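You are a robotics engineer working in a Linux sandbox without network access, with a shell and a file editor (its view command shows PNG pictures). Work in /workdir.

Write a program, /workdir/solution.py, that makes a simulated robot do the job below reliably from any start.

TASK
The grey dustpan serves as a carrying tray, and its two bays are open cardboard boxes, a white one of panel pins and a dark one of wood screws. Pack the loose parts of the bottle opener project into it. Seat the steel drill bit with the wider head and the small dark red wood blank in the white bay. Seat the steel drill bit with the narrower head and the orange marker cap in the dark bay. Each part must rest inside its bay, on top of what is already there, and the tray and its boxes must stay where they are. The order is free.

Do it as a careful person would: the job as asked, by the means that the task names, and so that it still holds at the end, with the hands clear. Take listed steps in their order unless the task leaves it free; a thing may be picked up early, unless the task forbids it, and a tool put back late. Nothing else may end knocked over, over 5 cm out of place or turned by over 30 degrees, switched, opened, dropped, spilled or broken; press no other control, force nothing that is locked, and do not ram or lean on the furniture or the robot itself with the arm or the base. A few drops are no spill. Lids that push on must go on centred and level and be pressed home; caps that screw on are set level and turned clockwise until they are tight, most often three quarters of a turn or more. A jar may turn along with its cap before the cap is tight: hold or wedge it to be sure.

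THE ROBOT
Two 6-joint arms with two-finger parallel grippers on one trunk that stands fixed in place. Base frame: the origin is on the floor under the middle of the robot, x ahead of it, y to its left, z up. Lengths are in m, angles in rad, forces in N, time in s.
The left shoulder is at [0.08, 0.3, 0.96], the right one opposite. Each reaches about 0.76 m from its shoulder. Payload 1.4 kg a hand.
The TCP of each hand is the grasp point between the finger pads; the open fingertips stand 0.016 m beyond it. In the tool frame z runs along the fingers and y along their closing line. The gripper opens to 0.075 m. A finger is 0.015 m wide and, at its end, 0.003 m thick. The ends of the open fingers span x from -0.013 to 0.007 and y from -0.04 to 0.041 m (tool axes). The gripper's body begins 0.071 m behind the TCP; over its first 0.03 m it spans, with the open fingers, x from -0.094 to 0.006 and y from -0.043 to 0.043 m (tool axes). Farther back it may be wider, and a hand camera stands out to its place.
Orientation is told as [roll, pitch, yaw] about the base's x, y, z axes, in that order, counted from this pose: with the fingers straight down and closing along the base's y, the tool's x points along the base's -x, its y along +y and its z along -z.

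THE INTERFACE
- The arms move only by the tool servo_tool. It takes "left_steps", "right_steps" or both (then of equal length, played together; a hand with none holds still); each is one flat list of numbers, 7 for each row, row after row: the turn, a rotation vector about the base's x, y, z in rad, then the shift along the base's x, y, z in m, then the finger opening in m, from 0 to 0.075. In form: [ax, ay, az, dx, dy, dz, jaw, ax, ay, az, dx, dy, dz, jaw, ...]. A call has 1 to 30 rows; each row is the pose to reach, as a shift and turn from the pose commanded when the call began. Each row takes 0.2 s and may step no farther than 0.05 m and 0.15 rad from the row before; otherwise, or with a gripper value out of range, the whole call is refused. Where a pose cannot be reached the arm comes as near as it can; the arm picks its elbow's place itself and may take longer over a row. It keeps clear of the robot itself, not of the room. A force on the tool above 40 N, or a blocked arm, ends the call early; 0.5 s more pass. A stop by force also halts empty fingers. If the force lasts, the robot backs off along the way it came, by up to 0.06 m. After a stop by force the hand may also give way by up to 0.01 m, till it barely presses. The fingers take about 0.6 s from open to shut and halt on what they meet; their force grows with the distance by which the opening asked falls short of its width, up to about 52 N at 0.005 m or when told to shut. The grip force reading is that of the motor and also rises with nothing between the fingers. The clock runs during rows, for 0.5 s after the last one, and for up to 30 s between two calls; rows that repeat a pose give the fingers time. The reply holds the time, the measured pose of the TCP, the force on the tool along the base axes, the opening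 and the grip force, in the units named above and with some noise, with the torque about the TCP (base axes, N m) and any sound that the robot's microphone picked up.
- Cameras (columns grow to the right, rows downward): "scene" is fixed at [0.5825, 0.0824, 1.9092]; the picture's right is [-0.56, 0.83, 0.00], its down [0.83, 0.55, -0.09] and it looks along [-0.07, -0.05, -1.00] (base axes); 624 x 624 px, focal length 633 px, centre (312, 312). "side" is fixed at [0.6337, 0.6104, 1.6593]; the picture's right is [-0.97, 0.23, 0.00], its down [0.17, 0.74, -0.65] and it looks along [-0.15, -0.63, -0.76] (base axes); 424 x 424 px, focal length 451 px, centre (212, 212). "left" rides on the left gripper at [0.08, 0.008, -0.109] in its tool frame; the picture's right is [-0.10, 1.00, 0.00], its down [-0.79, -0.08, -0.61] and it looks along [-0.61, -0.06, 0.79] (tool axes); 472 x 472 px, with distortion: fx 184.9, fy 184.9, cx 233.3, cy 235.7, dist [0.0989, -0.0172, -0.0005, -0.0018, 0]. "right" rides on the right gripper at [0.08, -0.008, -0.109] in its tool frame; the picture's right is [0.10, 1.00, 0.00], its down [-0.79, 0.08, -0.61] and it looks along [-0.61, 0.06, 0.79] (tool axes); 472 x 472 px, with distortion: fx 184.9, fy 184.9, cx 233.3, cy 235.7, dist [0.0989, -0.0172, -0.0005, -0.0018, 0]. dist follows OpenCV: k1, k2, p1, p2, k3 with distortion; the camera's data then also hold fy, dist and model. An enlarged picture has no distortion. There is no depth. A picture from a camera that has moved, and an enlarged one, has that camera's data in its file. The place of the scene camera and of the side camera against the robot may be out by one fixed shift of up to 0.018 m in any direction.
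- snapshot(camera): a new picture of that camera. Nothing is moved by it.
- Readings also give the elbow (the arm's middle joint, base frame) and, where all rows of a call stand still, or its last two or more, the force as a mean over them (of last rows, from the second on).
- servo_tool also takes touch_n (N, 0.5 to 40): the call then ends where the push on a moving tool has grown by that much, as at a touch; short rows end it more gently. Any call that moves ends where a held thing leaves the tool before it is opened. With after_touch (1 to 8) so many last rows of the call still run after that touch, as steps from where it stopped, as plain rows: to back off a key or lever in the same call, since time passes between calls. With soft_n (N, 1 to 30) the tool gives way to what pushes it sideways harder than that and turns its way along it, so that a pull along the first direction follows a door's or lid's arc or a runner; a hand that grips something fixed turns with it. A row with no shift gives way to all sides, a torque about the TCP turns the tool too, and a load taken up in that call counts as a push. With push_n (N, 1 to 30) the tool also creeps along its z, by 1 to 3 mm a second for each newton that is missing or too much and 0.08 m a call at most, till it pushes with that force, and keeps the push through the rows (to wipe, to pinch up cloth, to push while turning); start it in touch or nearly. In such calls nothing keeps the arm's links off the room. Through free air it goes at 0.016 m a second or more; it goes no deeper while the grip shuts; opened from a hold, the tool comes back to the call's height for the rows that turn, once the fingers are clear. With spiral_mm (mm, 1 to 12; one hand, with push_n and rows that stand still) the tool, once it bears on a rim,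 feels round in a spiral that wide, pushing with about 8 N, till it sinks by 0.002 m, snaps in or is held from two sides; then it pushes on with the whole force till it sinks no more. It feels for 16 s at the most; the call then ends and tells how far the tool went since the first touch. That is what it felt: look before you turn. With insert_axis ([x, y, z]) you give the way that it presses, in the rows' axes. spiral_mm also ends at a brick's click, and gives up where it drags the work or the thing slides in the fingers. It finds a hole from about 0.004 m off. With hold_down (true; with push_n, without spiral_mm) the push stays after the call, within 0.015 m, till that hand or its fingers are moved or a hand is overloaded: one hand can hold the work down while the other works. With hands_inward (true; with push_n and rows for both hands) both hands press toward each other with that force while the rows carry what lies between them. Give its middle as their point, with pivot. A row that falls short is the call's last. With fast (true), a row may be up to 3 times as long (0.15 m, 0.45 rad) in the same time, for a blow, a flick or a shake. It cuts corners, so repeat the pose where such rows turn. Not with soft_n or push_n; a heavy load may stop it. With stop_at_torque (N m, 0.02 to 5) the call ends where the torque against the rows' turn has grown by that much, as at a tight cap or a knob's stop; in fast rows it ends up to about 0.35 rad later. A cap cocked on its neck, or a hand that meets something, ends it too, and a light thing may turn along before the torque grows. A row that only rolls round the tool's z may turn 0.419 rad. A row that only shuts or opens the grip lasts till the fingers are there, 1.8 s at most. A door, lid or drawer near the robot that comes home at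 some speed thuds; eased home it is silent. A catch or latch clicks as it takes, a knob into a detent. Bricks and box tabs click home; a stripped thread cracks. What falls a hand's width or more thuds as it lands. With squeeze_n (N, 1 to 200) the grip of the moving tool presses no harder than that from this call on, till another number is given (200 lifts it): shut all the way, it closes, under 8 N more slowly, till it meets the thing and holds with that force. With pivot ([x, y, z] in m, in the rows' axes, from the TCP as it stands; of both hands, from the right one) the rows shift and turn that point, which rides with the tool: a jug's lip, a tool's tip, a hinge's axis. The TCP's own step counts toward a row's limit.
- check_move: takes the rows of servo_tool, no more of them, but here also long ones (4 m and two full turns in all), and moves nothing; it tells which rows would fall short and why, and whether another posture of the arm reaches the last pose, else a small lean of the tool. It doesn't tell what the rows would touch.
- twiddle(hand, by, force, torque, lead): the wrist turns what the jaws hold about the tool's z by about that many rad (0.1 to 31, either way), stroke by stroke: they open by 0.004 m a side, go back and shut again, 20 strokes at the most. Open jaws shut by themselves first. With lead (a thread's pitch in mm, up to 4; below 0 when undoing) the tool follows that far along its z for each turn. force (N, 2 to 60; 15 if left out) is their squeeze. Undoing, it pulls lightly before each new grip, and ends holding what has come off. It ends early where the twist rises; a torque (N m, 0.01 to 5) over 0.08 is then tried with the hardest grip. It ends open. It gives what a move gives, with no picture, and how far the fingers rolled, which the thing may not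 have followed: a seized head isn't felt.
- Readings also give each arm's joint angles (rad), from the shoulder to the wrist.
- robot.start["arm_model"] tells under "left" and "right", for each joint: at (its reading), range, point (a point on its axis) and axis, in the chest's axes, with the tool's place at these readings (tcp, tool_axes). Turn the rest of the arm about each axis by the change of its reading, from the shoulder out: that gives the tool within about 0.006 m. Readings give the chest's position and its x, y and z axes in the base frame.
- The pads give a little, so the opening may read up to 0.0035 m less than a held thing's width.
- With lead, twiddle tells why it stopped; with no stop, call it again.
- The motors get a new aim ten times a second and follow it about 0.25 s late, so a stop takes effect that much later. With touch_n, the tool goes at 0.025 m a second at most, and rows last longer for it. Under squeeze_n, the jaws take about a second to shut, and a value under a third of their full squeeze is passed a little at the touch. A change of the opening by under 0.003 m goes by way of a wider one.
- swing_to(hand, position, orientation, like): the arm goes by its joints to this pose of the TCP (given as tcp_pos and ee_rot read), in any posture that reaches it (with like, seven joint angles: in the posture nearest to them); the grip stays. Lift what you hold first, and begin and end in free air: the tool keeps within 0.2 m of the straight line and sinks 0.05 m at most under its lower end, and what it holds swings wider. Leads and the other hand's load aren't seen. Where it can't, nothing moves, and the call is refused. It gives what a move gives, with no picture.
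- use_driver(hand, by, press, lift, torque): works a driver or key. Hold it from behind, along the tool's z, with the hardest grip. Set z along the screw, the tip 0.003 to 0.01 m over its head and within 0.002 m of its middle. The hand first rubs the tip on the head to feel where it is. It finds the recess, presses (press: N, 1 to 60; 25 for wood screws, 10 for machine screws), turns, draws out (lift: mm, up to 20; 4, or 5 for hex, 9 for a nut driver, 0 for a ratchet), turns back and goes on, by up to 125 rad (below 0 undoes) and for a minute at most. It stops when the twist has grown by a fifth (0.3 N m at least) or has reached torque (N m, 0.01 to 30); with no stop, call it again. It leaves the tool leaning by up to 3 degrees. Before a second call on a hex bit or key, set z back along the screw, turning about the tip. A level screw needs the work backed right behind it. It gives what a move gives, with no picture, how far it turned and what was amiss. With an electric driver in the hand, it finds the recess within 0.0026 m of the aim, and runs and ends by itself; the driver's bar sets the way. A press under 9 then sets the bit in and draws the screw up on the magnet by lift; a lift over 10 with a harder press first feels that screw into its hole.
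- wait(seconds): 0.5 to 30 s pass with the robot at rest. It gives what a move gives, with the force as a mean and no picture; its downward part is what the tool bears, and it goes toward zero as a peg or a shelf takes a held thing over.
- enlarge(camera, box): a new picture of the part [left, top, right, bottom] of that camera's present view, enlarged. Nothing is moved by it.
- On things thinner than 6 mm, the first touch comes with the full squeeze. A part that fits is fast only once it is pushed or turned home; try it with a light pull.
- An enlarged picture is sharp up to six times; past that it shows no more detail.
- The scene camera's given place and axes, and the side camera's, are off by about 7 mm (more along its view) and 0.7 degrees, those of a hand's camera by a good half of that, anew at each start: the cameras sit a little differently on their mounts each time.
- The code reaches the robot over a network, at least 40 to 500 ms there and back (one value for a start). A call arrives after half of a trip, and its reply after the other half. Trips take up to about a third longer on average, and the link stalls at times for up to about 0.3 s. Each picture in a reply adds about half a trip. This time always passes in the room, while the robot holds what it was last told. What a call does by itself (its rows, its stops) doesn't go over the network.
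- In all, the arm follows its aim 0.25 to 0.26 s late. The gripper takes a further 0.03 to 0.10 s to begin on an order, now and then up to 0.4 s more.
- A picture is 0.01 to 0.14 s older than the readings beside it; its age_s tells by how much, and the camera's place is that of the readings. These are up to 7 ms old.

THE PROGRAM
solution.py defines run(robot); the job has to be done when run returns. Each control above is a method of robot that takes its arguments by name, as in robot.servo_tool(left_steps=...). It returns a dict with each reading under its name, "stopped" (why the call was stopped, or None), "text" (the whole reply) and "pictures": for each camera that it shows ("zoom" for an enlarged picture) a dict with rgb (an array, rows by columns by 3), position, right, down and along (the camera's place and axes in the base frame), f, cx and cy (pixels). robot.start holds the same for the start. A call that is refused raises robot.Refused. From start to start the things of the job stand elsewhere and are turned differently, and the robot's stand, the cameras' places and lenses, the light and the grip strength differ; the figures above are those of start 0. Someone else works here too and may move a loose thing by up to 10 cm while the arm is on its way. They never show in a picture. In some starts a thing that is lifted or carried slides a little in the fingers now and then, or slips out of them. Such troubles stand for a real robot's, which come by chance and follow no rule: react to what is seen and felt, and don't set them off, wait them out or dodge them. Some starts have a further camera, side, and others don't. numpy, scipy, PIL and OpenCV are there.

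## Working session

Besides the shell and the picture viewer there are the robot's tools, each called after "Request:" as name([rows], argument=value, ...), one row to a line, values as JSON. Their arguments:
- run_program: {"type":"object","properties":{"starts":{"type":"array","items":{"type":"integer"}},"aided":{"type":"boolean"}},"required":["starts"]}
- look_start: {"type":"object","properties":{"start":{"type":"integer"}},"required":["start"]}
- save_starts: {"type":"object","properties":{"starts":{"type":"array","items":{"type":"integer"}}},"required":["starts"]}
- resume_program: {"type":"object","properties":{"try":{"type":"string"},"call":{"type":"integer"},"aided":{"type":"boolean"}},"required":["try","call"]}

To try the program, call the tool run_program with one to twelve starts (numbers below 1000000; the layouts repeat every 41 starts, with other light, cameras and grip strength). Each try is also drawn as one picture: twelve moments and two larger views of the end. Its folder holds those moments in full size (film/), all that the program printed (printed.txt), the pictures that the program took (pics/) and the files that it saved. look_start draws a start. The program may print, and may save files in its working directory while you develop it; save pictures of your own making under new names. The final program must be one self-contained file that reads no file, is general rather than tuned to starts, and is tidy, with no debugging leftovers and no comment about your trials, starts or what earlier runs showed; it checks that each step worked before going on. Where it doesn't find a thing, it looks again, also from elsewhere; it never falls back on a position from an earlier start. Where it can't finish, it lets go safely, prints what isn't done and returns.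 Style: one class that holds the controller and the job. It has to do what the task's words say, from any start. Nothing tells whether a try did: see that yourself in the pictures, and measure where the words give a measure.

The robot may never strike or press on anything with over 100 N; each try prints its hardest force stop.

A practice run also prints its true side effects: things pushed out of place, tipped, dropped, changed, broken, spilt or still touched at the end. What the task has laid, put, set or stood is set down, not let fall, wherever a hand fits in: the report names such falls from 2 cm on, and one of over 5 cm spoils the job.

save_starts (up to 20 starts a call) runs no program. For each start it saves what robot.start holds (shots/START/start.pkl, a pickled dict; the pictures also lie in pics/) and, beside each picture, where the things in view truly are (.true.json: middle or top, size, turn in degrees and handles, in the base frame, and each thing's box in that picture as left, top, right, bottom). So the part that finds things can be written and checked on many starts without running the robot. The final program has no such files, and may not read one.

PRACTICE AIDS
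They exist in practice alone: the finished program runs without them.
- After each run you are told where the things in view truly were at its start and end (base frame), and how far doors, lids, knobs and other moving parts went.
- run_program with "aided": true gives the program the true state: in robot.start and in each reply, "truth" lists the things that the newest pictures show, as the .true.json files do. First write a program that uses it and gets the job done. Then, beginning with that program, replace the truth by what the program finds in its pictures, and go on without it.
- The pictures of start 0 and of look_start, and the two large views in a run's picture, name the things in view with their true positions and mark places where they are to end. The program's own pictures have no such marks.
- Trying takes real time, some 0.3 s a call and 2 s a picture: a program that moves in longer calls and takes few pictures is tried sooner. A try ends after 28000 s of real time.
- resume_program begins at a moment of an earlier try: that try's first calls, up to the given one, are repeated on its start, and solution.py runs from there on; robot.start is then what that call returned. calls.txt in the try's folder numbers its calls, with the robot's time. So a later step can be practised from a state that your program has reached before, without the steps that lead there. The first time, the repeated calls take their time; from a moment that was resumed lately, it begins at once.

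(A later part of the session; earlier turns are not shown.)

```bash
cd /workdir && cat dev/src/c_sight.py
```

```text
    # ------------------------------------------------------------------ where the hands are

    def error_terms(self, hand, joints, at_eye):
        """How the map's and the arms' unknown errors, at their usual size, move the tool."""
        pos, rot = pose_for(hand, joints)
        lever = pos - MAP_MIDDLE
        by_map = np.eye(6, 7)
        by_map[:3, 3:] = np.c_[np.cross(np.eye(3), lever).T, lever + at_eye * rot @ hand.eye]
        own = np.c_[jacobian(hand, joints) * JOINT_DOUBT, np.kron(np.diag([0.0015, 0.007]), rot)]
        terms = np.hstack([by_map * MAP_DOUBT] + [own * (hand is other) for other in self.hands])
        return Record(hand=hand, joints=joints, pos=pos, rot=rot, terms=terms)

    def estimate(self, hand, joints, at_eye=False):
        """The tool's pose on the map at these readings, its covariance and the errors behind it."""
        cases = [self.error_terms(hand, joints, at_eye), *self.sightings]
        terms = np.vstack([case.terms for case in cases])
        places = np.array([[*case.joints, 9 * case.hand.side] for case in cases])
        alike = np.exp(-(length(places[:, None] - places) / 0.4) ** 2)
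        joint = terms @ terms.T + np.kron(alike, scatter(0.0009, 0.003))
        for index, seen in enumerate(self.sightings, 1):
            joint[6 * index:6 * index + 6, 6 * index:6 * index + 6] += seen.noise
        trust = np.linalg.inv(joint[6:, 6:])
        weights = trust @ np.ravel([seen.error for seen in self.sightings])
        error = joint[:6, 6:] @ weights
        return Record(pos=cases[0].pos + error[:3], rot=rotation(error[3:]) @ cases[0].rot,
                      doubt=joint[:6, :6] - joint[:6, 6:] @ trust @ joint[6:, :6],
                      causes=terms[6:].T @ weights)

    def add_sighting(self, hand, fit, area):
        """Learns from a pose found by the grain; a small area of grain counts for little."""
        case = self.error_terms(hand, hand.joints, at_eye=True)
        case.error = np.r_[fit.pos - case.pos, turn_between(case.rot, fit.rot)]
        case.noise = fit.doubt * (0.03 / area) ** 3 + scatter(0.0003, 0.001)
        self.sightings.append(case)
        by_map, by_hands = np.split(self.estimate(hand, hand.joints).causes, [len(MAP_DOUBT)])
        self.map_error = by_map * MAP_DOUBT
        for each, own in zip(self.hands, np.split(by_hands, len(self.hands))):
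            each.bias = own[:6] * JOINT_DOUBT

    def map_shift(self, pos):
        """How far the map is out at these places, by its shift, turn and scale."""
        shift, turn, scale = np.split(self.map_error, [3, 6])
        return shift + np.cross(turn, pos - MAP_MIDDLE) + scale * (pos - MAP_MIDDLE)

    def rough_joints(self, hand, pos, rot):
        """About the readings at which the tool has each of many poses on the map."""
        return joints_for(hand, pos - self.map_shift(pos), rot) - hand.bias

    def joints_to(self, hand, target):
        """The readings at which the tool has the target's pose on the map."""
        tool = self.estimate(hand, self.rough_joints(hand, target.pos, target.rot))
        return self.rough_joints(hand, 2 * target.pos - tool.pos,
                                 target.rot @ tool.rot.T @ target.rot)

    def on_map(self, hand, view, at_eye=False):
        """Gives a picture that the hand's camera has just taken its pose on the map."""
        tool = self.estimate(hand, hand.joints, at_eye)
        view.pos, view.rot = tool.pos + tool.rot @ hand.eye, tool.rot @ hand.eye_rot
        return view

    @staticmethod
    def in_tool(hand, view):
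        """Gives a hand's picture its pose in the tool's frame, and marks what the gripper hides."""
        view.pos, view.rot = hand.eye, hand.eye_rot
        points = gripper_points(hand.width)
        fingers, body = points[:, 2] > -0.058, np.abs(points[:, 2] + 0.075) < 0.02
        hidden = np.zeros(view.rgb.shape[:2], np.uint8)
        for chosen in (fingers & (points[:, 1] > 0), fingers & (points[:, 1] < 0), body):
            for half in (points[:, 2] > -0.014, points[:, 2] < -0.010):
                if (chosen & half).any():
                    paint(hidden, project(view, points[chosen & half]))
        view.hidden = cv2.dilate(hidden, disc(0.008 * view.focal[0]))
        return view

    def finger_view(self, hand):
        """An enlarged picture around the TCP, with its pose in the tool's frame."""
        whole = view_of(self.robot.start["pictures"][hand.name])
        return self.in_tool(hand, self.enlarge(hand.name, whole.centre, 0.55 * whole.focal[0]))

    def find_eye(self, hand):
        """Finds where the camera truly sits, from the fingers' outline at two openings."""
        z = np.r_[np.arange(FINGERTIP - 0.002, -0.022, -0.0015), [FINGERTIP] * 12]
        _, front, thick = finger_section(z)
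        tip = z == FINGERTIP
        thick[tip] *= np.linspace(0.2, 0.7, tip.sum())
        sides = np.array([[-1], [1]])
        normals = vectors(0, sides * ~tip, 2 * tip).reshape(-1, 3)
        looks = []
        for opening in (0.01, JAW_OPEN):
            self.set_jaw(hand, opening)
            view = self.finger_view(hand)
            edges = vectors(front, sides * (hand.width / 2 + thick), z).reshape(-1, 3)
            looks.append((view, blur(view.rgb[..., 0], 0.7), edges))

        def cost(trial, gap):
            total = 0
            for view, red, edges in looks:
                inner, outer = (sample(red, project(view, edges + way * normals - trial[:, None]))
                                for way in (-gap, gap))
                total = total + np.tanh((inner - outer) / 80).mean(axis=1) / len(looks)
            return total

        shift, _ = search(partial(cost, gap=0.002), np.zeros(3), 0.006, 600)
        shift, fit = search(partial(cost, gap=0.0004), shift, 0.002, rounds=15)
        if fit < -0.25:
            hand.eye = hand.eye + shift
        return fit < -0.25

    def look(self, hand):
        """A new picture from the hand's camera, placed on the map by the grain that it shows."""
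        view = self.in_tool(hand, self.snapshot(hand.name))
        view.matched = self.sight(hand, self.on_map(hand, view, at_eye=True))
        return self.on_map(hand, view)

    def sight(self, hand, view):
        """Matches the grain in a hand's picture to the map; True if that gave the hand's pose."""
        prior = self.estimate(hand, hand.joints, at_eye=True)
        prior.doubt = prior.doubt + scatter(0.0015, 0.007)
        seen = self.grain_seen(view)
        if seen is None:
            return False
        rays = (seen.points - view.pos) @ prior.rot
        order = length(seen.points - seen.middle)
        fits = []
        for fit in self.grain_guesses(hand, prior, seen):
            for radius in (0.06, 0.09, 0.14, 1.0):
                near = np.flatnonzero(order < radius)[:3000]
                fit = self.match_grain(hand, prior, fit, rays[near], seen.values[near], 6)
            fits.append(fit)
        fit = max(fits, key=lambda fit: fit.score)
        fit = self.match_grain(hand, prior, fit, rays, seen.values, 15)
        if fit.score > 0.55:
            self.add_sighting(hand, fit, seen.area)
        return fit.score > 0.55

    def grain_seen(self, view):
        """The grain that a hand's picture shows sharply and the map holds too, or None."""
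        cell = 0.0007
        offsets = np.arange(-0.25, 0.25, cell)
        ground = grid(view.pos[0] + offsets, view.pos[1] + offsets, BENCH)
        pixels = project(view, ground)
        wood = cv2.medianBlur((colours(view.rgb)["wood"] > 0.5).astype(np.uint8), 5)
        across, along = np.gradient(pixels, cell, axis=(0, 1))
        area = np.abs(across[..., 0] * along[..., 1] - across[..., 1] * along[..., 0])
        mask = ((sample(cv2.erode(wood, disc(2), borderValue=0), pixels) > 0.99)
                & (area > 350 * length(along)) & ((ground - view.pos) @ view.rot[:, 2] > 0.02))
        shared = mask & (sample(self.grain_count, map_pixels(ground, GRAIN_CELL)) > 0)
        if shared.sum() * cell ** 2 < 0.003:
            return None
        image = grain(sample(view.rgb, pixels), mask, cell)
        worth = blur((shared * np.minimum(area / (length(along) + 1), 1000))[::10, ::10], 5)
        chosen = np.random.default_rng(0).permutation(np.flatnonzero(mask))[:12000]
        return Record(area=shared.sum() * cell ** 2, image=image, corner=ground[0, 0], cell=cell, eye=view.pos,
                      middle=ground[::10, ::10].reshape(-1, 3)[worth.argmax()],
                      points=ground.reshape(-1, 3)[chosen], values=image.ravel()[chosen])

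    def grain_guesses(self, hand, prior, seen):
        """Likely poses of the tool, each slid to where a patch of its grain fits the map best."""
        cell, half = 2 * GRAIN_CELL, 55
        spread = np.sqrt(np.diag(prior.doubt))
        slide = int(min(3 * spread[:2].max() + 0.3 * spread[3:].max(), 0.05) / cell) + 2
        coarse = np.ascontiguousarray(self.grain_map[::2, ::2, 0])
        patch = grid(*[np.arange(-half, half + 1) * cell] * 2, 0)
        count = int(np.clip(spread[3:].max() * 4000, 30, 200))
        errors = np.random.default_rng(0).multivariate_normal(np.zeros(6), prior.doubt, count)
        guesses = []
        for error in errors:
            turn = rotation(error[3:])
            pos, rot = prior.pos + error[2] * Z, turn @ prior.rot
            eye = pos + rot @ hand.eye
            middle = eye + to_level(eye, turn @ (seen.middle - seen.eye))
            source = seen.eye + to_level(seen.eye, (middle + patch - eye) @ turn)
            pattern = sample(seen.image, (source - seen.corner)[..., 1::-1] / seen.cell)
            around = cv2.getRectSubPix(coarse, (2 * (half + slide) + 1,) * 2,
                                       tuple(map_pixels(middle, cell)))
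            score = cv2.matchTemplate(around, pattern, cv2.TM_CCORR)
            score /= np.sqrt((pattern ** 2).sum() * np.count_nonzero(pattern) + 1e-9)
            shift = (np.array(np.unravel_index(score.argmax(), score.shape)) - slide) * cell
            guesses.append(Record(pos=pos + [*shift, 0], rot=rot, score=score.max()))
        return [prior] + sorted(guesses, key=lambda guess: -guess.score)[:3 + count // 20]

    def match_grain(self, hand, prior, start, rays, values, rounds):
        """Refines the tool's pose until the grain along the rays agrees with the map."""
        pos, rot = start.pos, start.rot
        belief = np.linalg.inv(4 * prior.doubt)
        for _ in range(rounds):
            eye = pos + rot @ hand.eye
            reach = to_level(eye, rays @ rot.T)
            found = sample(self.grain_map, map_pixels(eye + reach, GRAIN_CELL))
            known = found[:, 3] > 0.99
            if known.sum() < 150:
                return Record(pos=pos, rot=rot, score=0.0)
            reach, found, own = reach[known], found[known], values[known]
            slope = np.c_[found[:, 1:3], -(found[:, 1:3] * reach[:, :2]).sum(axis=1) / reach[:, 2]]
            effect = np.c_[slope, np.cross(eye + reach - pos, slope)]
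            score = unit(own) @ unit(found[:, 0])
            residue = unit(own) * length(found[:, 0]) / max(score, 0.6) - found[:, 0]
            doubt = np.linalg.inv(effect.T @ effect / 30 + belief)
            step = doubt @ (effect.T @ residue / 30
                            + belief @ np.r_[prior.pos - pos, turn_between(rot, prior.rot)])
            pos, rot = pos + step[:3], rotation(step[3:]) @ rot
        return Record(pos=pos, rot=rot, score=score, doubt=doubt)
```

```bash
cd /workdir && cat dev/src/d_scene.py
```

```text
    # ------------------------------------------------------------------ the scene

    def snapshot(self, camera):
        return view_of(self.robot.snapshot(camera=camera)["pictures"][camera])

    def enlarge(self, camera, middle, half):
        size = self.robot.start["pictures"][camera]["rgb"].shape[0]
        half = int(min(half, size // 2))
        u, v = (int(value) for value in np.clip(middle, half, size - half))
        reply = self.robot.enlarge(camera=camera, box=[u - half, v - half, u + half, v + half])
        return view_of(reply["pictures"]["zoom"])

    def close_up(self, point, reach, camera="scene"):
        """An enlarged picture from a fixed camera that reaches this far around the point."""
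        whole = view_of(self.robot.start["pictures"][camera])
        half = reach * whole.focal[0] / ((point - whole.pos) @ whole.rot[:, 2])
        return self.enlarge(camera, project(whole, point), half)

    def learn_grain(self, view):
        """Adds the bare wood in a scene picture to the map."""
        ground = map_grid(GRAIN_CELL * 20, BENCH)
        rows, columns = np.nonzero(sample(np.ones(view.rgb.shape[:2]), project(view, ground)))
        if len(rows) == 0:
            return
        window = np.s_[rows.min() * 20:rows.max() * 20 + 20,
                       columns.min() * 20:columns.max() * 20 + 20]
        xs, ys = (o + GRAIN_CELL * np.arange(w.start, w.stop) for o, w in zip(MAP_ORIGIN, window))
        pixels = project(view, grid(xs, ys, BENCH))
        wood = (sample(colours(view.rgb)["wood"], pixels) > 0.5).astype(np.uint8)
        wood = cv2.erode(cv2.medianBlur(wood, 5), disc(6))
        pattern = grain(sample(view.rgb, pixels), wood, GRAIN_CELL)
        layers = np.dstack([pattern, *np.gradient(pattern, GRAIN_CELL), wood])
        wood = cv2.erode(wood, disc(1)) > 0
        self.grain_count[window] += wood
        share = (wood / np.maximum(self.grain_count[window], 1))[..., None]
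        self.grain_map[window] += share * (layers - self.grain_map[window])

    @staticmethod
    def find_tray(view):
        """The dustpan's pose, with x toward its dark lip, or None."""
        grey = 1 - colours(view.rgb)["wood"]
        mask = sample(grey, project(view, map_grid(0.002, BENCH + 0.02))) > 0.5
        boxes = [cv2.minAreaRect(blob) for blob in blobs(cv2.medianBlur(np.uint8(mask), 7), 15)]
        misfit = [np.abs(np.sort(box[1]) * 0.001 - TRAY_HALF).max() for box in boxes]
        if not boxes or min(misfit) > 0.03:
            return None
        middle, _, angle = boxes[np.argmin(misfit)]
        pos = np.r_[MAP_ORIGIN + 0.002 * np.array(middle[::-1]), BENCH]
        yaws = np.radians(np.arange(0, 360, 90) - angle)
        strips = grid(TRAY_HALF[0] - np.array([0.07, 0.025]), np.linspace(-0.08, 0.08, 30), 0)
        floor, lip = (sample(brightness(view.rgb), project(view, placed(strip, pos, about(Z, yaws))))
                      for strip in strips)
        yaw = yaws[np.percentile(floor - lip, 25, axis=1).argmax()]
        rays = tray_corners(pos, about(Z, yaw)) - view.pos
        corners = (view.pos + to_level(view.pos, rays) - pos) @ about(Z, yaw)
        hull = corners[cv2.convexHull(np.float32(corners[:, :2]), returnPoints=False).ravel()]
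        edges = polyline([*hull, hull[0]], 0.004)
        outward = unit(np.cross(np.roll(edges, -1, axis=0) - edges, Z))

        def cost(trial):
            pose = vectors(trial[:, 0], trial[:, 1], BENCH), about(Z, trial[:, 2])
            return sum(np.sign(gap) * sample(grey, project(view, placed(edges + gap * outward, *pose)))
                       for gap in (-0.008, -0.002, 0.002, 0.008)).mean(axis=1) / 2

        (x, y, yaw), fit = search(cost, [*pos[:2], yaw], [0.012, 0.012, 0.08])
        return Record(pos=np.array([x, y, BENCH]), rot=about(Z, yaw)) if fit < -0.44 else None

    def find_bays(self, view):
        """Finds both boxes' mouths; the white box has the paler walls and the wider mouth."""
        guesses = placed(vectors(-0.025, [-0.057, 0.057], RIM - BENCH), self.tray.pos, self.tray.rot)
        bays = sorted((self.find_mouth(view, guess) for guess in guesses),
                      key=lambda bay: bay.shade + 80 * bay.half[1])
        return dict(zip(("dark", "white"), bays))

    def find_mouth(self, view, guess):
        """Finds a box's mouth near a place, by the pale cut edge of the card."""
        level = brightness(blur(view.rgb, 0.6))
        offsets = np.arange(-280, 281) * 0.00025
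        fits = []
        for yaw in np.radians(np.arange(-6, 6.1, 0.75)):
            rot = self.tray.rot @ about(Z, yaw + np.pi / 2)
            flat = sample(level, project(view, placed(grid(offsets, offsets, 0), guess, rot)))
            ends = self.edge_pair(flat[:, np.abs(offsets) < 0.017], offsets, 0.087, 0.104)
            sides = self.edge_pair(flat[np.abs(offsets) < 0.032].T, offsets, 0.053, 0.068)
            middle, half, strength = np.array([ends, sides]).T
            fits.append(Record(pos=guess + rot @ [*middle, 0], rot=rot, half=half, strength=strength))
        bay = max(fits, key=lambda fit: fit.strength.sum())
        require(bay.strength.min() > 0.15, "the boxes aren't to be seen")
        a, b = bay.half + 0.0008
        walls = polyline([[a, b, 0], [-a, b, 0], [-a, -b, 0], [a, -b, 0], [a, b, 0]], 0.002)
        bay.shade = sample(level, project(view, placed(walls, bay.pos, bay.rot))).mean()
        bay.pattern = pattern_around(view, bay.pos, bay.rot, bay.half + 0.003)
        return bay

    @staticmethod
    def follow_box(bay, view):
        """A bay as it stands in a later close-up, found by the pattern that it showed at first."""
        best = None
        for rot in bay.rot @ about(Z, np.radians(np.arange(-8, 8.1, 0.5))):
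            around = pattern_around(view, bay.pos, rot, bay.half + 0.035)
            score = cv2.matchTemplate(around, bay.pattern, cv2.TM_CCORR_NORMED)
            shift = np.unravel_index(score.argmax(), score.shape) - (np.array(score.shape) - 1) / 2
            if best is None or score.max() > best["score"]:
                best = dict(pos=bay.pos + rot @ [*shift * GRAIN_CELL, 0], rot=rot, score=score.max())
        return Record(**vars(bay) | best) if best["score"] > 0.25 else bay

    @staticmethod
    def edge_pair(strip, offsets, least, most):
        """Middle, half distance and strength of two bright lines with shade between them."""
        lines = []
        for inward in (5, -5):
            rise = strip - np.roll(strip, -inward, axis=0)
            ridge = rise + 0.7 * np.minimum(rise, strip - np.roll(strip, inward, axis=0))
            lines.append(ndimage.gaussian_filter1d(np.clip(ridge, 0, 1.5).mean(axis=1), 1.0))
        gap = offsets[None, :] - offsets[:, None]
        score = np.sqrt(np.outer(*lines)) * (gap > least) * (gap < most)
        low, high = offsets[list(np.unravel_index(score.argmax(), score.shape))]
        return (low + high) / 2, (high - low) / 2, score.max()

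    @staticmethod
    def spot_part(part, view, likeness, level):
        """The likeliest places (x, y, yaw) of a part in a picture, the best first."""
        cell = 0.002
        flat = sample(likeness, project(view, map_grid(cell, level)))
        around = grid(*[np.arange(-28, 29) * cell] * 2, 0)
        yaws = np.radians(np.arange(0, 360, 8))
        scores = []
        for yaw in yaws:
            local = around @ about(Z, yaw)
            inside = np.any([(local[..., 0] > start) & (local[..., 0] < end)
                             & (np.abs(local[..., 1]) < half)
                             for start, end, half in part.pieces], axis=0).astype(np.float32)
            ring = cv2.dilate(inside, disc(4)) - cv2.dilate(inside, disc(1))
            scores.append(cv2.filter2D(flat, -1, inside / inside.sum() - ring / ring.sum()))
        score, turn = np.max(scores, axis=0), np.argmax(scores, axis=0)
        peaks = np.argwhere((score == cv2.dilate(score, disc(20))) & (score > 0.25))
        peaks = sorted(map(tuple, peaks), key=lambda peak: -score[peak])[:4]
        return [(*(MAP_ORIGIN + cell * np.array(peak)), yaws[turn[peak]]) for peak in peaks]

    def find_on_bench(self, part, view, enlarging=False):
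        """The pose in which a picture shows the part lying on the bench, or None."""
        shares, steel = colours(view.rgb), part.colour == "steel"
        likeness = shares[part.colour] * (1 - self.without_tray(view).hidden)
        if steel:
            likeness *= ramp(blur(shares["bright"], view.focal[0] / 900), 0.0, 0.55)
        for guess in self.spot_part(part, view, likeness, BENCH + 0.01):
            close = self.close_up(np.r_[guess[:2], BENCH], 0.09) if enlarging else view
            found = self.fit_lying(part, self.outline_fit(part, self.without_tray(close)), guess)
            if found.score > 0.42 and (not steel or self.is_this_bit(part, close, found)):
                return found
        return None

    def find_on_tray(self, part, view):
        """The pose in which a close-up shows the part lying or leaning on the tray, or None.

        Steel doesn't stand out there by its colour, only by the pattern that it has covered.
        """
        shown, relief = colours(view.rgb)[part.colour], self.relief()
        if part.colour == "steel":
            shown = changes(view.rgb, self.updated(part.tray_before)) * ramp(blur(shown, 3), 0, 0.3)
        skins = [surface(part, [piece]) for piece in part.pieces[:2]]

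        def cost(trial):
            pos, rot = leaning_pose(part, *trial.T, relief)
            shares = []
            for skin in skins:
                tops = placed(skin * X, pos, rot) + np.abs(skin[:, 2]).max() * Z
                points = placed(skin[::3] * [1, 0.8, 0.8], pos, rot)
                shares.append(np.mean((2 * sample(shown, project(view, points)) - 1)
                                      * self.in_sight(points, tops[:, ::3], view.pos), axis=1))
            shares[0] *= length(np.cross(rot[..., 0], unit(pos - view.pos)))
            return -np.mean(shares, axis=0)

        pixels = np.argwhere(cv2.erode(shown, disc(3)) > 0.5)[:, ::-1]
        if len(pixels) == 0:
            return None
        rng = np.random.default_rng(0)
        seeds = view.pos + to_level(view.pos, rays_at(view, rng.choice(pixels, 4000)), RIM - 0.02)
        seeds += rng.normal(size=seeds.shape) * [0.012, 0.012, 10]
        place, least = search(cost, seeds[np.argsort(cost(seeds))[:30]], [0.005, 0.005, 0.2])
        pos, rot = leaning_pose(part, *place, relief)
        return Record(pos=pos, rot=rot) if least < -0.53 else None

    def updated(self, before):
        """An earlier close-up of the tray, with its boxes shifted to where they stand now."""
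        pixels = vectors(*np.indices(before.hidden.shape)[::-1])
        points = before.pos + to_level(before.pos, rays_at(before, pixels), RIM)
        for bay, old in ((self.bays[name], before.bays[name]) for name in self.bays):
            box = is_over(points, bay, BOX_HALF + 0.004)
            pixels[box] = project(before, placed((points[box] - bay.pos) @ bay.rot, old.pos, old.rot))
        return sample(before.rgb, pixels)

    def in_sight(self, points, tops, eye):
        """How surely, 0 to 1, points aren't hidden by a box's wall or among what it holds."""
        at_rim = eye + to_level(eye, points - eye, RIM)
        seen = np.ones(points.shape[:-1])
        for bay in self.bays.values():
            uncovered = is_over(at_rim, bay, bay.half) * ramp(tops[..., 2] - FILL, 0.01, 0.02)
            seen = np.where(is_over(points, bay, BOX_HALF) & (points[..., 2] < RIM), uncovered, seen)
        return seen

    def without_tray(self, view):
        """Marks what the tray hides in a picture."""
        corners = tray_corners(self.tray.pos, self.tray.rot)
        if np.all((corners - view.pos) @ view.rot[:, 2] > 0.1):
            paint(view.hidden, project(view, corners))
        return view

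    @staticmethod
    def is_this_bit(part, view, pose):
        """Whether the grey patch at this pose shines, and is as long and as wide as the bit."""
        ray = unit(pose.pos - view.pos)
        side = unit(np.cross(pose.rot[:, 0], ray))
        axes = np.array([np.cross(ray, side), side, ray])
        around = grid(np.arange(-80, 81), np.arange(-30, 31), 0) / 1000
        pixels, shares = project(view, pose.pos + around @ axes), colours(view.rgb)
        grey = sample(np.maximum(1 - shares["steel"], view.hidden), pixels) < 0.5
        patches, _ = ndimage.label(ndimage.maximum_filter(grey, 3))
        size = np.ptp(around[patches == patches[70:90, 30].max(), :2], axis=0) - 0.001
        skin = (placed(surface(part), pose.pos, pose.rot) - view.pos) @ axes.T
        long, wide = size / length(pose.pos - view.pos) / np.ptp(skin[:, :2] / skin[:, 2:], axis=0)
        shine = np.percentile(sample(shares["bright"], pixels[35:125, 27:34]), 85)
        return shine > 0.85 and 0.8 < long < 1.2 and 0.65 < wide < 1.2

    @staticmethod
    def outline_fit(part, view):
        """A function that rates, 0 to 1, how well the picture shows the part at many poses."""
        layers = np.dstack([view.hidden, colours(view.rgb)[part.colour],
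                            np.log(blur(view.rgb[..., :2], 0.7) + 8)]).astype(np.float32)
        by_edge = 0.5 if part.colour == "steel" else 0.35

        def fit(pos, rot, gap):
            points, normals, counts = outline(part, pos, rot, view.pos)
            inner, outer = (sample(layers, project(view, points + way * normals))
                            for way in (-gap, gap))
            step, seen = inner - outer, (1 - inner[..., 0]) * (1 - outer[..., 0])
            edge = length(step[..., 2:])
            rating = (1 - by_edge) * step[..., 1] + by_edge * edge / (edge + 0.25)
            return np.average(seen * rating + (1 - seen) * 0.25, axis=1, weights=counts)

        return fit

    @staticmethod
    def fit_lying(part, fit, guess, lying=resting_pose):
        """The pose near the guess (x, y, yaw) in which the part lies, and how well it fits."""
        def cost(trial, gap):
            pose = lying(part, *trial.T)
            return -(fit(*pose, gap) + fit(*pose, gap / 2)) / 2

        results = []
        for flip in (0, np.pi)[:len(part.pieces)]:
            rough, _ = search(partial(cost, gap=0.004), np.add(guess, [0, 0, flip]),
                              [0.006, 0.006, 0.12], 200, 5)
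            results.append(search(partial(cost, gap=0.0015), rough, [0.0015, 0.0015, 0.03], 120, 6))
        place, _ = min(results, key=lambda result: result[1])
        pos, rot = lying(part, *place)
        return Record(pos=pos, rot=rot, score=fit(pos[None], rot[None], 0.002)[0])

    @staticmethod
    def mark_edges(part, view):
        """The edges that a part shows in a picture of the fingers, as places on the part."""
        inside = np.zeros(view.hidden.shape, np.uint8)
        for piece in part.pieces:
            paint(inside, project(view, placed(surface(part, [piece]), *part.grip)))
        wood = cv2.erode(colours(view.rgb)["wood"], disc(2))
        field = edge_field(view.rgb)
        strong = cv2.dilate(inside, disc(0.02 * view.focal[0])) * (length(field) > 0.45 + wood / 3)
        rows, columns = np.random.default_rng(0).permutation(np.argwhere(strong))[:800].T
        rays = rays_at(view, np.c_[columns, rows])
        body = np.vstack([surface(part) * [1, share, share] for share in np.linspace(0.1, 1, 8)])
        body = placed(body, *part.grip) - view.pos
        depths = rays @ body.T
        aside = np.sqrt(over(length(body) ** 2, depths ** 2))
        nearest = body[(over(aside, 0.002) + 0.15 * depths).argmin(axis=1)]
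        points = view.pos + rays * length(nearest)[:, None]
        free = (view.hidden[rows, columns] == 0) | (points[:, 0] > 0.010)
        edges = field[rows[free], columns[free]]
        lengthwise = edges[:, :1] > 0.3
        weights = np.abs(lengthwise - lengthwise.mean()) + 0.05
        return Record(points=(points[free] - part.grip[0]) @ part.grip[1],
                      edges=edges * weights / (edges ** 2 * weights).sum())

    @staticmethod
    def fit_held(part, view):
        """The pose between the fingers in which a part's marked edges fit best, and how well."""
        field = edge_field(view.rgb)
        pos, rot = part.grip

        def poses(trial):
            turn = about(Y, trial[..., 2])
            return turn @ (pos - PINCH) + PINCH + vectors(trial[..., 0], 0, trial[..., 1]), turn @ rot

        def cost(trial, image):
            found = sample(image, project(view, placed(part.marks.points, *poses(trial))))
            return np.abs(trial) @ [8, 8, 0.15] - (found * part.marks.edges).sum(axis=(1, 2))

        soft = partial(cost, image=blur(field, 2.5))
        seeds = [search(soft, [0, 0, turn], [0.005, 0.005, 0.2], 300, 5)[0] for turn in (-0.4, 0, 0.4)]
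        slid, least = min((search(partial(cost, image=field), seed, [0.002, 0.002, 0.04], 100, 8)
                           for seed in [*seeds, np.zeros(3)]), key=lambda result: result[1])
        return Record(grip=poses(slid), score=-least, slid=slid)

    def find_clutter(self, view):
        """Blocks for whatever else stands on the bench, each about as high as it is wide."""
        cell = 0.002
        ground = map_grid(cell, BENCH + 0.015)
        wood = sample(colours(view.rgb)["wood"], project(view, ground)) > 0.5
        bench = np.zeros(wood.shape, np.uint8)
        paint(bench, max(blobs(wood, 2), key=cv2.contourArea))
        self.clutter = []
        unknown = clearance(ground, self.obstacles()[1:]) > 0.016
        for blob in blobs((cv2.erode(bench, disc(4)) > 0) & unknown & ~wood, 2):
            middle, size, angle = cv2.minAreaRect(blob)
            frame = Record(pos=np.r_[MAP_ORIGIN + cell * np.array(middle[::-1]), BENCH],
                           rot=about(Z, -np.radians(angle)))
            b, a = np.array(size) * cell / 2 + 0.002
            self.clutter.append(block(frame, [-a, -b, 0], [a, b, min(2 * a, 2 * b, 0.042)]))
```

```bash
cd /workdir && cat dev/src/e_plan.py
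```

```text
    # ------------------------------------------------------------------ planning

    def obstacles(self, without=None):
        """All that stands on the bench, as blocks; the bench's own may be all but touched."""
        bench = Record(pos=BENCH * Z, rot=np.eye(3))
        if not self.bays:
            return [block(bench, [-2, -2, -0.5], [2, 2, 0.065])]
        return [block(bench, [-2, -2, -0.5], [2, 2, -0.002]), *self.clutter, *self.tray_blocks(),
                *self.loose_blocks(without)]

    def tray_blocks(self):
        (a, b), high = TRAY_HALF + 0.002, RIM - BENCH
        blocks = [block(self.tray, [-a, -b, -0.1], [a, b, 0.002]),
                  block(self.tray, [-a - 0.001, -b, 0], [-a + 0.018, b, high + 0.002]),
                  block(self.tray, [-a - 0.130, -0.016, 0], [-a + 0.010, 0.016, high + 0.009])]
        for side in (-1, 1):
            slope = Record(pos=self.tray.pos + self.tray.rot @ [-0.06, side * b, high],
                           rot=self.tray.rot @ about(Y, np.arctan2(high - 0.005, a + 0.06)))
            blocks += [block(self.tray, [-a, side * b, 0], [-0.06, side * (b - 0.007), high]),
                       block(slope, [0, 0, 0], [0.175, -side * 0.007, -0.06])]
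        for bay in self.bays.values():
            (a, b), (c, d) = bay.half - CARD, BOX_HALF
            blocks.append(block(bay, [-c, -d, -0.1], [c, d, FILL - RIM]))
            for side in (-1, 1):
                blocks += [block(bay, [side * a, -d, -high], [side * c, d, 0]),
                           block(bay, [-c, side * b, -high], [c, side * d, 0])]
        return blocks

    def relief(self):
        """The height of the tray and its boxes over the bench, as an image of the map."""
        heights = np.zeros(np.round(MAP_SIZE / RELIEF_CELL).astype(int), np.float32)
        for solid in self.tray_blocks():
            xs, ys = (np.arange(-half, half, RELIEF_CELL / 2) for half in solid.half[:2])
            top = placed(grid(xs, ys, solid.half[2]).reshape(-1, 3), solid.pos, solid.rot)
            columns, rows = np.round(map_pixels(top, RELIEF_CELL)).astype(int).T
            np.maximum.at(heights, (rows, columns), top[:, 2] - BENCH)
        return heights

    def loose_blocks(self, without):
        return [block(part, [start, -half, -half], [end, half, half])
                for part in self.parts if part is not without and part.pos is not None
                for start, end, half in part.pieces[:2]]

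    def obstacles_near(self, pos, without):
        return [solid for solid in self.obstacles(without)
                if clearance(pos * [1, 1, 0] + BENCH * Z, [solid], 0.2) < 0.2]

    def pose_cost(self, hand, pos, rot, opening, blocks):
        """What speaks against each of many tool poses: strained joints and lack of room."""
        used = strain(self.rough_joints(hand, pos, rot))
        cost = over(used, -1.0) ** 2 + 60 * over(used, 0.0) ** 2
        points = gripper_points(opening)
        possible = used < 1.5
        room = clearance(placed(points, pos[possible], rot[possible]), blocks, 0.015)
        lack = (0.003 + 0.035 * length(points - FINGERTIP * Z) - room).max(axis=1)
        cost[possible] += (over(lack, 0.0) / 0.0015) ** 2 + (over(lack, 0.0025) / 0.0005) ** 2
        return np.where(possible, np.minimum(cost, 3000), cost + 3000)

    def grasps(self, hand, part):
        """The best few ways to take the part, across its axis or by its ends."""
        head = [block(part, [start + 0.0025, -half, -half], [end, half, half])
                for start, end, half in part.pieces[1:2]]
        blocks = self.obstacles_near(part.pos, part) + head
        tail, _, half = part.pieces[0]
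        floor = placed(surface(part), part.pos, part.rot)[:, 2].min()
        found = []
        for quarter in range(4):
            by_ends = quarter % 2
            flat = by_ends or part.square
            width = -2 * tail if by_ends else 2 * half
            opening = width + 0.016
            if opening > JAW_OPEN:
                continue
            first, last = np.array([-0.004, 0.004]) * part.square if by_ends else part.hold
            place, lean, slant = (values.ravel() for values in np.meshgrid(
                np.linspace(first, last, int((last - first) / 0.003) + 1),
                [0.0] if flat else np.radians(np.arange(-30, 31, 5)),
                np.radians(np.arange(-56, 57, 4))))
            rot = part.rot @ about(Z, quarter * np.pi / 2) @ about(X, lean) @ about(Y, slant) @ DOWN
            middle = part.pos + np.outer(place, part.rot[:, by_ends])
            tips = gripper_points(opening)
            tips = tips[tips[:, 2] == FINGERTIP]
            lowest = placed(tips, middle, rot)[..., 2].min(axis=1)
            depth = np.maximum((floor + 0.001 - lowest) / -rot[:, 2, 2], 0.003)
            bite = (FINGERTIP - depth) * np.cos(slant) + 0.004 * np.abs(np.sin(slant)) + flat * half
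            pos = middle - depth[:, None] * rot[..., 2]
            cost = (np.maximum(*(self.pose_cost(hand, pos, rot, jaw, blocks)
                                 for jaw in (opening, width)))
                    + (over(0.006, bite) / 0.001) ** 2 + (lean / 0.4) ** 2 + (slant / 0.7) ** 2
                    + ((place - part.balance) / 0.014) ** 2 + 2 * by_ends)
            for group in np.unique(np.round(slant / 0.45)):
                best = np.argmin(cost + 1e6 * (np.round(slant / 0.45) != group))
                found.append(Record(hand=hand, pos=pos[best], rot=rot[best], cost=cost[best],
                                    width=width, opening=opening, up=Z))
        return sorted(found, key=lambda grasp: grasp.cost)[:5]

    def plan_release(self, hand, part, grip, width, near=None):
        """The tool's pose that holds the part low in its bay, and the slanting way in.

        The boxes are narrowest at the mouth, so a long part dips in with one end first.
        """
        bay = self.bays[part.bay]
        blocks, others = self.obstacles_near(bay.pos, part), self.loose_blocks(part)
        skin = surface(part)
        rest = placed(part.balance * X[None], *resting_pose(part, 0, 0, 0, FILL))[0, 2]
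        mouth = bay.half - CARD

        def poses(trial):
            yaw, pitch, spin = trial[..., 3:6].T
            pos = bay.pos + trial[..., :3] @ bay.rot.T
            rot = bay.rot @ about(Z, yaw) @ about(Y, pitch) @ about(X, spin)
            return (pos, rot), (pos - rot @ grip[1].T @ grip[0], rot @ grip[1].T)

        def cost(trial):
            (pos, rot), tool = poses(trial)
            pitch, spin, slope = trial[:, 4:].T
            points = placed(skin, pos, rot)
            flat, height = np.split((points - bay.pos) @ bay.rot, [2], axis=-1)
            depth = over(0.0, height)
            passing = (mouth - np.abs(flat + depth * slope[:, None, None] * X[:2])).min(axis=1)
            inside = mouth + (BOTTOM_HALF - mouth) * depth / (RIM - FILL) - np.abs(flat)
            sunk = np.maximum(over(FILL + 0.002, points[..., 2]), -clearance(points, others, 0.001))
            proud = end_heights(part, pos, rot).max(axis=0)
            drop = pos[:, 2] + part.balance * rot[:, 2, 0] - rest
            landing = clearance(points * [1, 1, 0] + (FILL + 0.03) * Z, others, 0.007).min(axis=1)
            return (self.pose_cost(hand, *tool, width + LET_GO, blocks)
                    + ((over(0.009, passing) / 0.002) ** 2).sum(axis=1)
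                    + (over(0.004, inside.min(axis=(1, 2))) / 0.002) ** 2
                    + (sunk.max(axis=1) / 0.001) ** 2 + (over(proud, -0.006) / 0.006) ** 2
                    + (drop / 0.014) ** 2 + (over(drop, 0.036) / 0.003) ** 2
                    + (over(0.007, landing) / 0.004) ** 2
                    + (len(part.pieces) > 1) * (over(pitch, -0.2) / 0.15) ** 2
                    + (pitch / 0.5) ** 2 + (slope / 0.4) ** 2 + part.square * np.sin(2 * spin) ** 2)

        spread = np.array([0.006, 0.006, 0.006, 0.15, 0.2, 0.2, 0.15])
        if near is None:
            rng = np.random.default_rng(0)
            seeds = rng.uniform(-1, 1, (3000, 7)) * [0.004, 0.008, 0.01, 0.4, 0.7, 1.3, 0.3]
            seeds[:, 2] -= 0.01
            seeds[::2, 3] += np.pi
            easy = strain(self.rough_joints(hand, *poses(seeds)[1]))
            seeds = seeds[np.argsort(over(easy, 0.0), kind="stable")[:400]]
            place, least = search(cost, seeds[np.argsort(cost(seeds))[:20]], spread, 160, 12)
        else:
            place, least = search(cost, near.place, spread / 2, 200, 16)
        pos, rot = poses(place)[1]
        return Record(pos=pos, rot=rot, place=place, cost=least, up=Z + place[6] * bay.rot[:, 0])

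    def plan_pull(self, part):
        """How one fingertip, laid over the far edge of a part, can draw it within easy reach."""
        hand = min(self.hands, key=lambda each: length(each.base - part.pos))
        away = (part.pos - hand.base) * [1, 1, 0]
        _, end, half = part.pieces[0]
        across = 1 / (np.abs(unit(away) @ part.rot)[:2] / [end, half]).max()
        edge = part.pos + (across + 0.003) * unit(away) + half * Z
        blocks = self.obstacles_near(part.pos - 0.1 * unit(away), part)
        veers = np.radians(np.arange(-30, 31, 10))
        shifts = about(Z, veers) @ unit(away) * -np.clip(length(away) - 0.62, 0.04, 0.11)
        ends = placed(surface(part), part.pos + shifts, part.rot)
        shift = shifts[np.argmax(clearance(ends, blocks[1:], 0.045).min(axis=1) - 0.03 * veers ** 2)]
        tilt, swing, roll = (np.radians(values.ravel()) for values in np.meshgrid(
            np.arange(40, 79, 3), np.arange(-24, 25, 12), [-110, -100, -90, -75, 75, 90, 100, 110]))
        rot = (about(Z, np.arctan2(away[1], away[0])) @ about(Y, -tilt) @ about(X, swing)
               @ about(Z, roll) @ DOWN)
        found = []
        for opening in np.linspace(0.004, JAW_OPEN, 4):
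            tip = vectors(0.001, -np.sign(rot[:, 2, 1]) * (opening / 2 + 0.003), FINGERTIP)
            pos = edge - turned(rot, tip)
            cost = ((tilt / 0.3) ** 2 + (rot[:, 2, 0] / 0.25) ** 2 + (swing / 0.5) ** 2
                    + sum(self.pose_cost(hand, pos + step, rot, opening, blocks)
                          for step in (0, shift / 2, shift)))
            best = cost.argmin()
            found.append(Record(hand=hand, pos=pos[best], rot=rot[best], cost=cost[best],
                                opening=opening, shift=shift))
        return min(found, key=lambda pull: pull.cost)

    def plan(self, part):
        """The best grasp of the part, with the release that goes with it."""
        best = None
        for rank, hand in enumerate(sorted(self.hands, key=lambda h: length(h.base - part.pos))):
            for grasp in self.grasps(hand, part):
                if best and grasp.cost + 8 * rank > best.cost:
                    break
                grasp.release = self.plan_release(hand, part, grip_of(part, grasp), grasp.width)
                grasp.cost += grasp.release.cost
                if best is None or grasp.cost < best.cost:
                    best = grasp
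        return best
```

```bash
cd /workdir && cat dev/src/f_job.py; cat dev/trace.py; cat dev/mk.sh; cat dev/sum.sh
```

```text
    # ------------------------------------------------------------------ the job

    def run(self):
        ready = any(self.attempt(self.prepare, "getting ready") for _ in range(3))
        while ready and (part := self.next_part()):
            part.tries += 1
            self.attempt(partial(self.pack, part), part.name)
            for hand in self.hands:
                self.withdraw(hand)
            self.attempt(self.survey, "looking over the bench")
        for part in self.parts:
            print(f"The {part.name} is {'seated' if part.seated else 'NOT known to be seated'} "
                  f"in the {part.bay} bay.")

    def attempt(self, step, subject):
        """Takes a step; where that meets a setback, tells of it and gives False."""
        try:
            step()
        except (RuntimeError, self.robot.Refused) as setback:
            print(f"Setback ({subject}): {setback}")
            return False
        return True

    def next_part(self):
        """The first part that isn't seated; one that keeps failing lets the others go ahead."""
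        waiting = [part for part in self.parts if not part.seated and part.tries < 8]
        return min(waiting, key=lambda part: part.tries // 4, default=None)

    def prepare(self):
        """Maps the bench and finds both hands on the map."""
        for hand in self.hands:
            self.park(hand)
        for camera in ("scene", "scene", "side"):
            if not self.tray and camera in self.robot.start["pictures"]:
                self.tray = self.find_tray(self.snapshot(camera))
        require(self.tray, "the dustpan isn't to be seen")
        self.survey()
        for x, y in ((-0.03, 0.24), (-0.03, -0.24), (0.17, 0.22), (0.17, -0.22), (0.22, 0.0),
                     (0.03, 0.44), (0.0, -0.44)):
            self.learn_grain(self.close_up(self.tray.pos + [x, y, 0], 0.14))
        for hand in self.hands:
            self.calibrate(hand)
            self.park(hand)

    def calibrate(self, hand):
        """Finds the hand's camera against its fingers, and the arm's errors against the map."""
        lookouts = self.lookouts(hand)
        for joints in lookouts[:3]:
            self.travel(hand, joints)
            if self.find_eye(hand):
                break
        matches = 0
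        for joints in lookouts:
            if matches < 3:
                self.travel(hand, joints)
                matches += self.look(hand).matched
        require(matches > 1, f"the {hand.name} hand doesn't find its place by the wood grain")

    def survey(self):
        """With the hands parked, finds the bays, the parts not yet seated and the clutter."""
        view, close = self.snapshot("scene"), self.close_up(self.tray.pos, 0.16)
        followed = {name: self.follow_box(bay, close) for name, bay in self.bays.items()}
        self.bays = close.bays = followed or self.find_bays(close)
        for part in self.parts:
            if not part.seated:
                self.locate(part, view, close)
        self.find_clutter(view)

    def locate(self, part, view, close):
        """Finds out where a part lies, and whether it is seated.

        Pins and screws can hide a part, so one that was let go in its bay and shows nowhere
        else counts as seated.
        """
        found = self.find_on_bench(part, view, enlarging=True)
        part.on_bench = found is not None
        if part.on_bench or part.tray_before is None:
            part.tray_before = close
        found = found or self.find_on_tray(part, close)
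        part.seated = self.is_seated(part, found or part)
        if part.seated:
            part.pos, part.rot = settled(part, found or part)
        else:
            part.pos, part.rot = (found.pos, found.rot) if found else (None, None)

    def is_seated(self, part, pose):
        """Whether a part at this pose is in its bay, a long one with neither end on the rim."""
        bay = self.bays[part.bay]
        if pose.pos is None or not is_over(pose.pos, bay, bay.half):
            return False
        return len(part.pieces) == 1 or end_heights(part, pose.pos, pose.rot).max() < -0.006

    def seek(self, part):
        """Looks for a part with the hands' cameras."""
        for hand in sorted(self.hands, key=lambda each: length(each.base - self.bays[part.bay].pos)):
            for joints in self.lookouts(hand):
                if part.pos is None:
                    self.travel(hand, joints)
                    if found := self.find_on_bench(part, self.look(hand)):
                        part.pos, part.rot, part.on_bench = found.pos, found.rot, True
            self.park(hand)
        require(part.pos is not None, "it isn't to be seen")

    def pack(self, part):
        """Takes a part to its bay, or draws it nearer if it is hard to take where it lies."""
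        if part.pos is None:
            self.seek(part)
        grasp = self.plan(part)
        if part.on_bench and grasp.cost - grasp.release.cost > 25:
            pull = self.plan_pull(part)
            if pull.cost < 150:
                return self.pull(part, pull)
        require(grasp.cost < 120, "there is no safe way to take it")
        self.pick(part, grasp)
        self.place(part, grasp)

    def reach_for(self, part, target):
        """Brings the hand over a pose at the part, and makes sure that the part is still there."""
        hand = target.hand
        wide = placed(gripper_points(JAW_OPEN), target.pos + 0.03 * Z, target.rot)
        roomy = clearance(wide, self.obstacles()).min() > 0.006
        self.set_jaw(hand, JAW_OPEN if roomy else target.opening)
        self.travel(hand, raised(hand, self.joints_to(hand, target), 0.055))
        self.confirm(part, target)
        self.hover(hand, target, 0.04)
        self.steer(hand, target.pos + 0.035 * Z, under=0.004)
        self.confirm(part, target)
        self.set_jaw(hand, target.opening)

    def confirm(self, part, target):
        """Looks at a part from close by, and moves the target along with what is seen."""
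        view = self.look(target.hand)
        if part.on_bench:
            guess = [*part.pos[:2], heading_of(part.rot)]
            found = self.fit_lying(part, self.outline_fit(part, view), guess)
            turn = found.rot @ part.rot.T
            require(found.score > 0.38 and length(found.pos - part.pos) < 0.012
                    and abs(heading_of(turn)) < 0.2, "it doesn't lie where it was seen")
            target.pos, target.rot = found.pos + turn @ (target.pos - part.pos), turn @ target.rot
            part.pos, part.rot = found.pos, found.rot

    def pull(self, part, pull):
        self.reach_for(part, pull)
        self.steer(pull.hand, pull.pos - 0.010 * Z, pressing=True)
        self.glide(pull.hand, pull.shift)

    def pick(self, part, grasp):
        hand = grasp.hand
        self.reach_for(part, grasp)
        require(self.steer(hand, grasp.pos) < 0.006, "the fingers don't get down to it")
        self.set_jaw(hand, 0.0)
        require(abs(hand.width - grasp.width) < 0.005, "the fingers didn't close on it")
        pos, rot = grip_of(part, self.estimate(hand, hand.joints))
        hand.load, part.grasp, part.grip = part, grasp, (pos * [1, 0, 1], rot)
        part.marks = self.mark_edges(part, self.finger_view(hand))
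        self.lift(hand, 0.045)
        self.has_slid(hand)

    def has_slid(self, hand):
        """Makes sure that the hand still holds its part, and sees how that now sits."""
        part = hand.load
        require(hand.width > EMPTY, "it has slipped out of the fingers")
        held = self.fit_held(part, self.finger_view(hand))
        require(held.score > 0.25 or part.tries > 1, "how it sits in the fingers isn't to be seen")
        skin = surface(part) * [1, part.square, part.square]
        slid = held.score > 0.25 and length(placed(skin, *held.grip)
                                            - placed(skin, *part.grip)).max() > 0.002
        if slid:
            part.grip = held.grip
        return slid

    def carry(self, hand, target, aside=0.0):
        """Carries a part over the top of the target's way in, or aside of it; gives that place."""
        depth = self.depth(hand, target)
        entry = Record(pos=target.pos + depth * (target.up - Z), rot=target.rot)
        goal = raised(hand, self.joints_to(hand, entry), depth + 0.03)
        goal[0] += aside * hand.side
        self.travel(hand, goal)
        return entry.pos + depth * Z

    def place(self, part, grasp):
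        """Lowers a held part into its bay, planning anew whenever it has slid, and lets go."""
        hand = grasp.hand
        release = self.plan_release(hand, part, part.grip, grasp.width, grasp.release)
        self.carry(hand, release, aside=0.33)
        self.look(hand)
        slid, slack = self.has_slid(hand), 0.007
        for _ in range(5):
            if slid:
                release = self.plan_release(hand, part, part.grip, grasp.width, release)
            require(release.cost < grasp.release.cost + 20, "it sits badly in the fingers")
            self.steer(hand, self.carry(hand, release) + 0.014 * Z, under=0.006)
            self.look(hand)
            if slid := self.has_slid(hand):
                continue
            short = self.steer(hand, release.pos, under=0.003, up=release.up)
            require(hand.width > EMPTY, "it has slipped out of the fingers")
            if short < slack:
                return self.let_go(hand)
            self.back_out(hand, release)
            slack = 0.016
        raise RuntimeError("it doesn't go into its bay")

    def back_out(self, hand, release):
        """Lifts a part that has met the rim, and shifts the release away from the end that did."""
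        tool = self.estimate(hand, hand.joints)
        pose = carried(hand.load, tool)
        tail, head = np.abs(end_heights(hand.load, pose.pos, pose.rot))
        release.pos = release.pos + 0.004 * np.sign(head - tail) * pose.rot[:, 0] * [1, 1, 0]
        self.glide(hand, self.depth(hand, tool) * release.up + 0.02 * Z)

    def let_go(self, hand):
        """Opens the fingers a little and draws them out; their load comes to lie below."""
        if part := hand.load:
            part.pos, part.rot = settled(part, carried(part, self.estimate(hand, hand.joints)))
        hand.load = None
        self.set_jaw(hand, hand.width + LET_GO + 0.001)
        self.glide(hand, (0.008 + max(self.lead(hand)[2], 0)) * Z - 0.025 * hand.rot[:, 2])

    def put_back(self, hand):
        self.carry(hand, hand.load.grasp)
        self.steer(hand, hand.load.grasp.pos)

    def withdraw(self, hand):
        """Sets a part that is still held down where it lay, and parks the hand."""
        subject = f"{hand.name} hand"
        for _ in range(3):
            if not hand.load or hand.width < EMPTY or self.attempt(partial(self.put_back, hand), subject):
                break
        if hand.jaw == 0:
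            self.attempt(partial(self.let_go, hand), subject)
        for _ in range(3):
            if self.attempt(partial(self.park, hand), subject):
                break
NAMES={'wide':'35 mm Forstner bit','wood':'red hardwood blank','narr':'20 mm Forstner bit','mark':'orange marker cap'}
BOX={'white':'box of panel pins','dark':'box of wood screws'}
I=lambda v:'['+' '.join('%d'%round(x) for x in np.ravel(v))+']'
F=lambda v:'['+' '.join('%.1f'%x for x in np.ravel(v))+']'
_print=print
def print(*a,**k):
    if 'file' in k: _print(*a,**k)
    else: dbg('SAY',*a)
class Traced(Packer):
    def tr(s,part):
        t=s.robot.truth.get(NAMES[part.name[:4]]); b=s.robot.truth.get(BOX[part.bay])
        return t and b and I(mm(np.array(t['centre'])-np.array(b['centre'])*[1,1,0]))+'t%d'%t['tilt'] or ''
    def rel(s,part,pos): return I(mm(pos-s.bays[part.bay].pos*[1,1,0]))
    def n(s): return '#%d'%len(s.robot.calls)
    def match_grain(s,*a): s.lastfit=Packer.match_grain(s,*a); return s.lastfit
    def sight(s,h,v):
        s.lastfit=None; e=s.estimate(h,h.joints,True); r=Packer.sight(s,h,v); f=s.lastfit
        dbg(s.n(),'  sight' if r else 'NO SIGHT',h.name[0],*(['%.2f'%f.score,F(mm(f.pos-e.pos)),F(deg(turn_between(e.rot,f.rot)))] if f else [])); return r
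    def find_eye(s,h):
        e=h.eye; r=Packer.find_eye(s,h); dbg(s.n(),'  eye' if r else 'NO EYE',F(mm(h.eye-e))); return r
    def fit_lying(s,part,*a):
        r=Packer.fit_lying(part,*a); dbg(s.n(),'  fit'+'T'*(len(a)>2),part.name[:4],'%.2f'%r.score,s.rel(part,r.pos),*([F(mm(r.pos-part.pos)),F(deg(turn_between(part.rot,r.rot))[2])] if part.pos is not None else [])); return r
    def fit_held(s,part,*a):
        r=Packer.fit_held(part,*a); d=length(placed(surface(part),*r.grip)-placed(surface(part),*part.grip)).max()
        dbg(s.n(),'  held' if d<.002 and r.score>.3 else 'SLID','%.2f'%r.score,mm(d),I(deg(turn_between(part.grip[1],r.grip[1]))[1]),s.tr(part)); return r
    def steer(s,h,*a,**k):
        n=len(s.robot.calls); s.wasb=False; r=Packer.steer(s,h,*a,**k); dbg(s.n(),'  steer' if not s.wasb else 'BLOCKED',len(s.robot.calls)-n,F(mm(r)),'lead',I(mm(s.lead(h))),h.load and s.tr(h.load) or ''); return r
    def is_blocked(s,h):
        r=Packer.is_blocked(s,h)
        if r and not s.wasb: dbg(s.n(),'LEAD',I(mm(s.lead(h))))
        s.wasb=s.wasb or r; return r
    def set_jaw(s,h,w):
        p=h.pos; r=Packer.set_jaw(s,h,w); dbg(s.n(),'  jaw',mm(w),mm(h.width),'moved',F(mm(h.pos-p))); return r
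    def plan(s,part,*a):
        g=Packer.plan(s,part,*a); dbg(s.n(),'PLAN',part.name[:4],s.tr(part),*([g.hand.name[0],'w%d'%mm(g.width),'%.0f %.0f'%(g.cost-g.release.cost,g.release.cost),'tilt',I(deg(np.arccos(min(1,-g.rot[2,2])))),I(mm(g.release.place[:3])),I(deg(g.release.place[3:6]))] if g else [])); return g
    def plan_release(s,h,part,grip,w,near=None):
        r=Packer.plan_release(s,h,part,grip,w,near)
        if near: dbg(s.n(),'  replan' if r.cost<near.cost+3 else 'REPLAN','%.0f'%r.cost,I(mm(r.place[:3])),I(deg(r.place[3:6])))
        return r
    def let_go(s,h):
        part=h.load; a=part and s.tr(part); Packer.let_go(s,h); dbg(s.n(),'LETGO',a,part and s.tr(part))
    def locate(s,part,*a):
        old=part.pos; Packer.locate(s,part,*a)
        if part.seated: dbg(s.n(),'SEATED',part.name[:4],s.rel(part,part.pos),s.tr(part))
        elif part.pos is None: dbg(s.n(),'LOST',part.name[:4],s.tr(part))
        elif not part.on_bench or old is not None and length(old-part.pos)>.006: dbg(s.n(),'FOUND',part.name[:4],part.on_bench,s.rel(part,part.pos),'t%d'%(90+deg(np.arcsin(part.rot[2,0]))),s.tr(part))
    def plan_pull(s,part):
        g=Packer.plan_pull(s,part); dbg(s.n(),'PULL','%.0f'%g.cost,mm(g.opening),I(mm(g.shift))); return g
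def run(robot):
    R=Rec(robot); t=_time.process_time()
    try: globals().get('Faulty',Traced)(R).run()
    finally: R.save(); dbg('CPU %.0f'%(_time.process_time()-t))
#!/bin/sh
cd /workdir; cat dev/src/*.py dev/rec.py "$@" > solution.py
#!/bin/sh
cd /workdir; for d in runs/$1*; do printf "== $d"; grep -E '^(#[0-9]* )?[A-Z]|!!' $d/dbg.txt | grep -v 'SAY The .* is seated' | cut -c1-170 | sed 's/  */ /g; s/lead //' | tr '\n' ' ' | sed 's/\(#[0-9]*\) PLAN/\n\1/g; s/#[0-9]* \(SEATED\) [a-z]*/\1/g; s/#[0-9]* LETGO/LETGO/g'; echo; done
```

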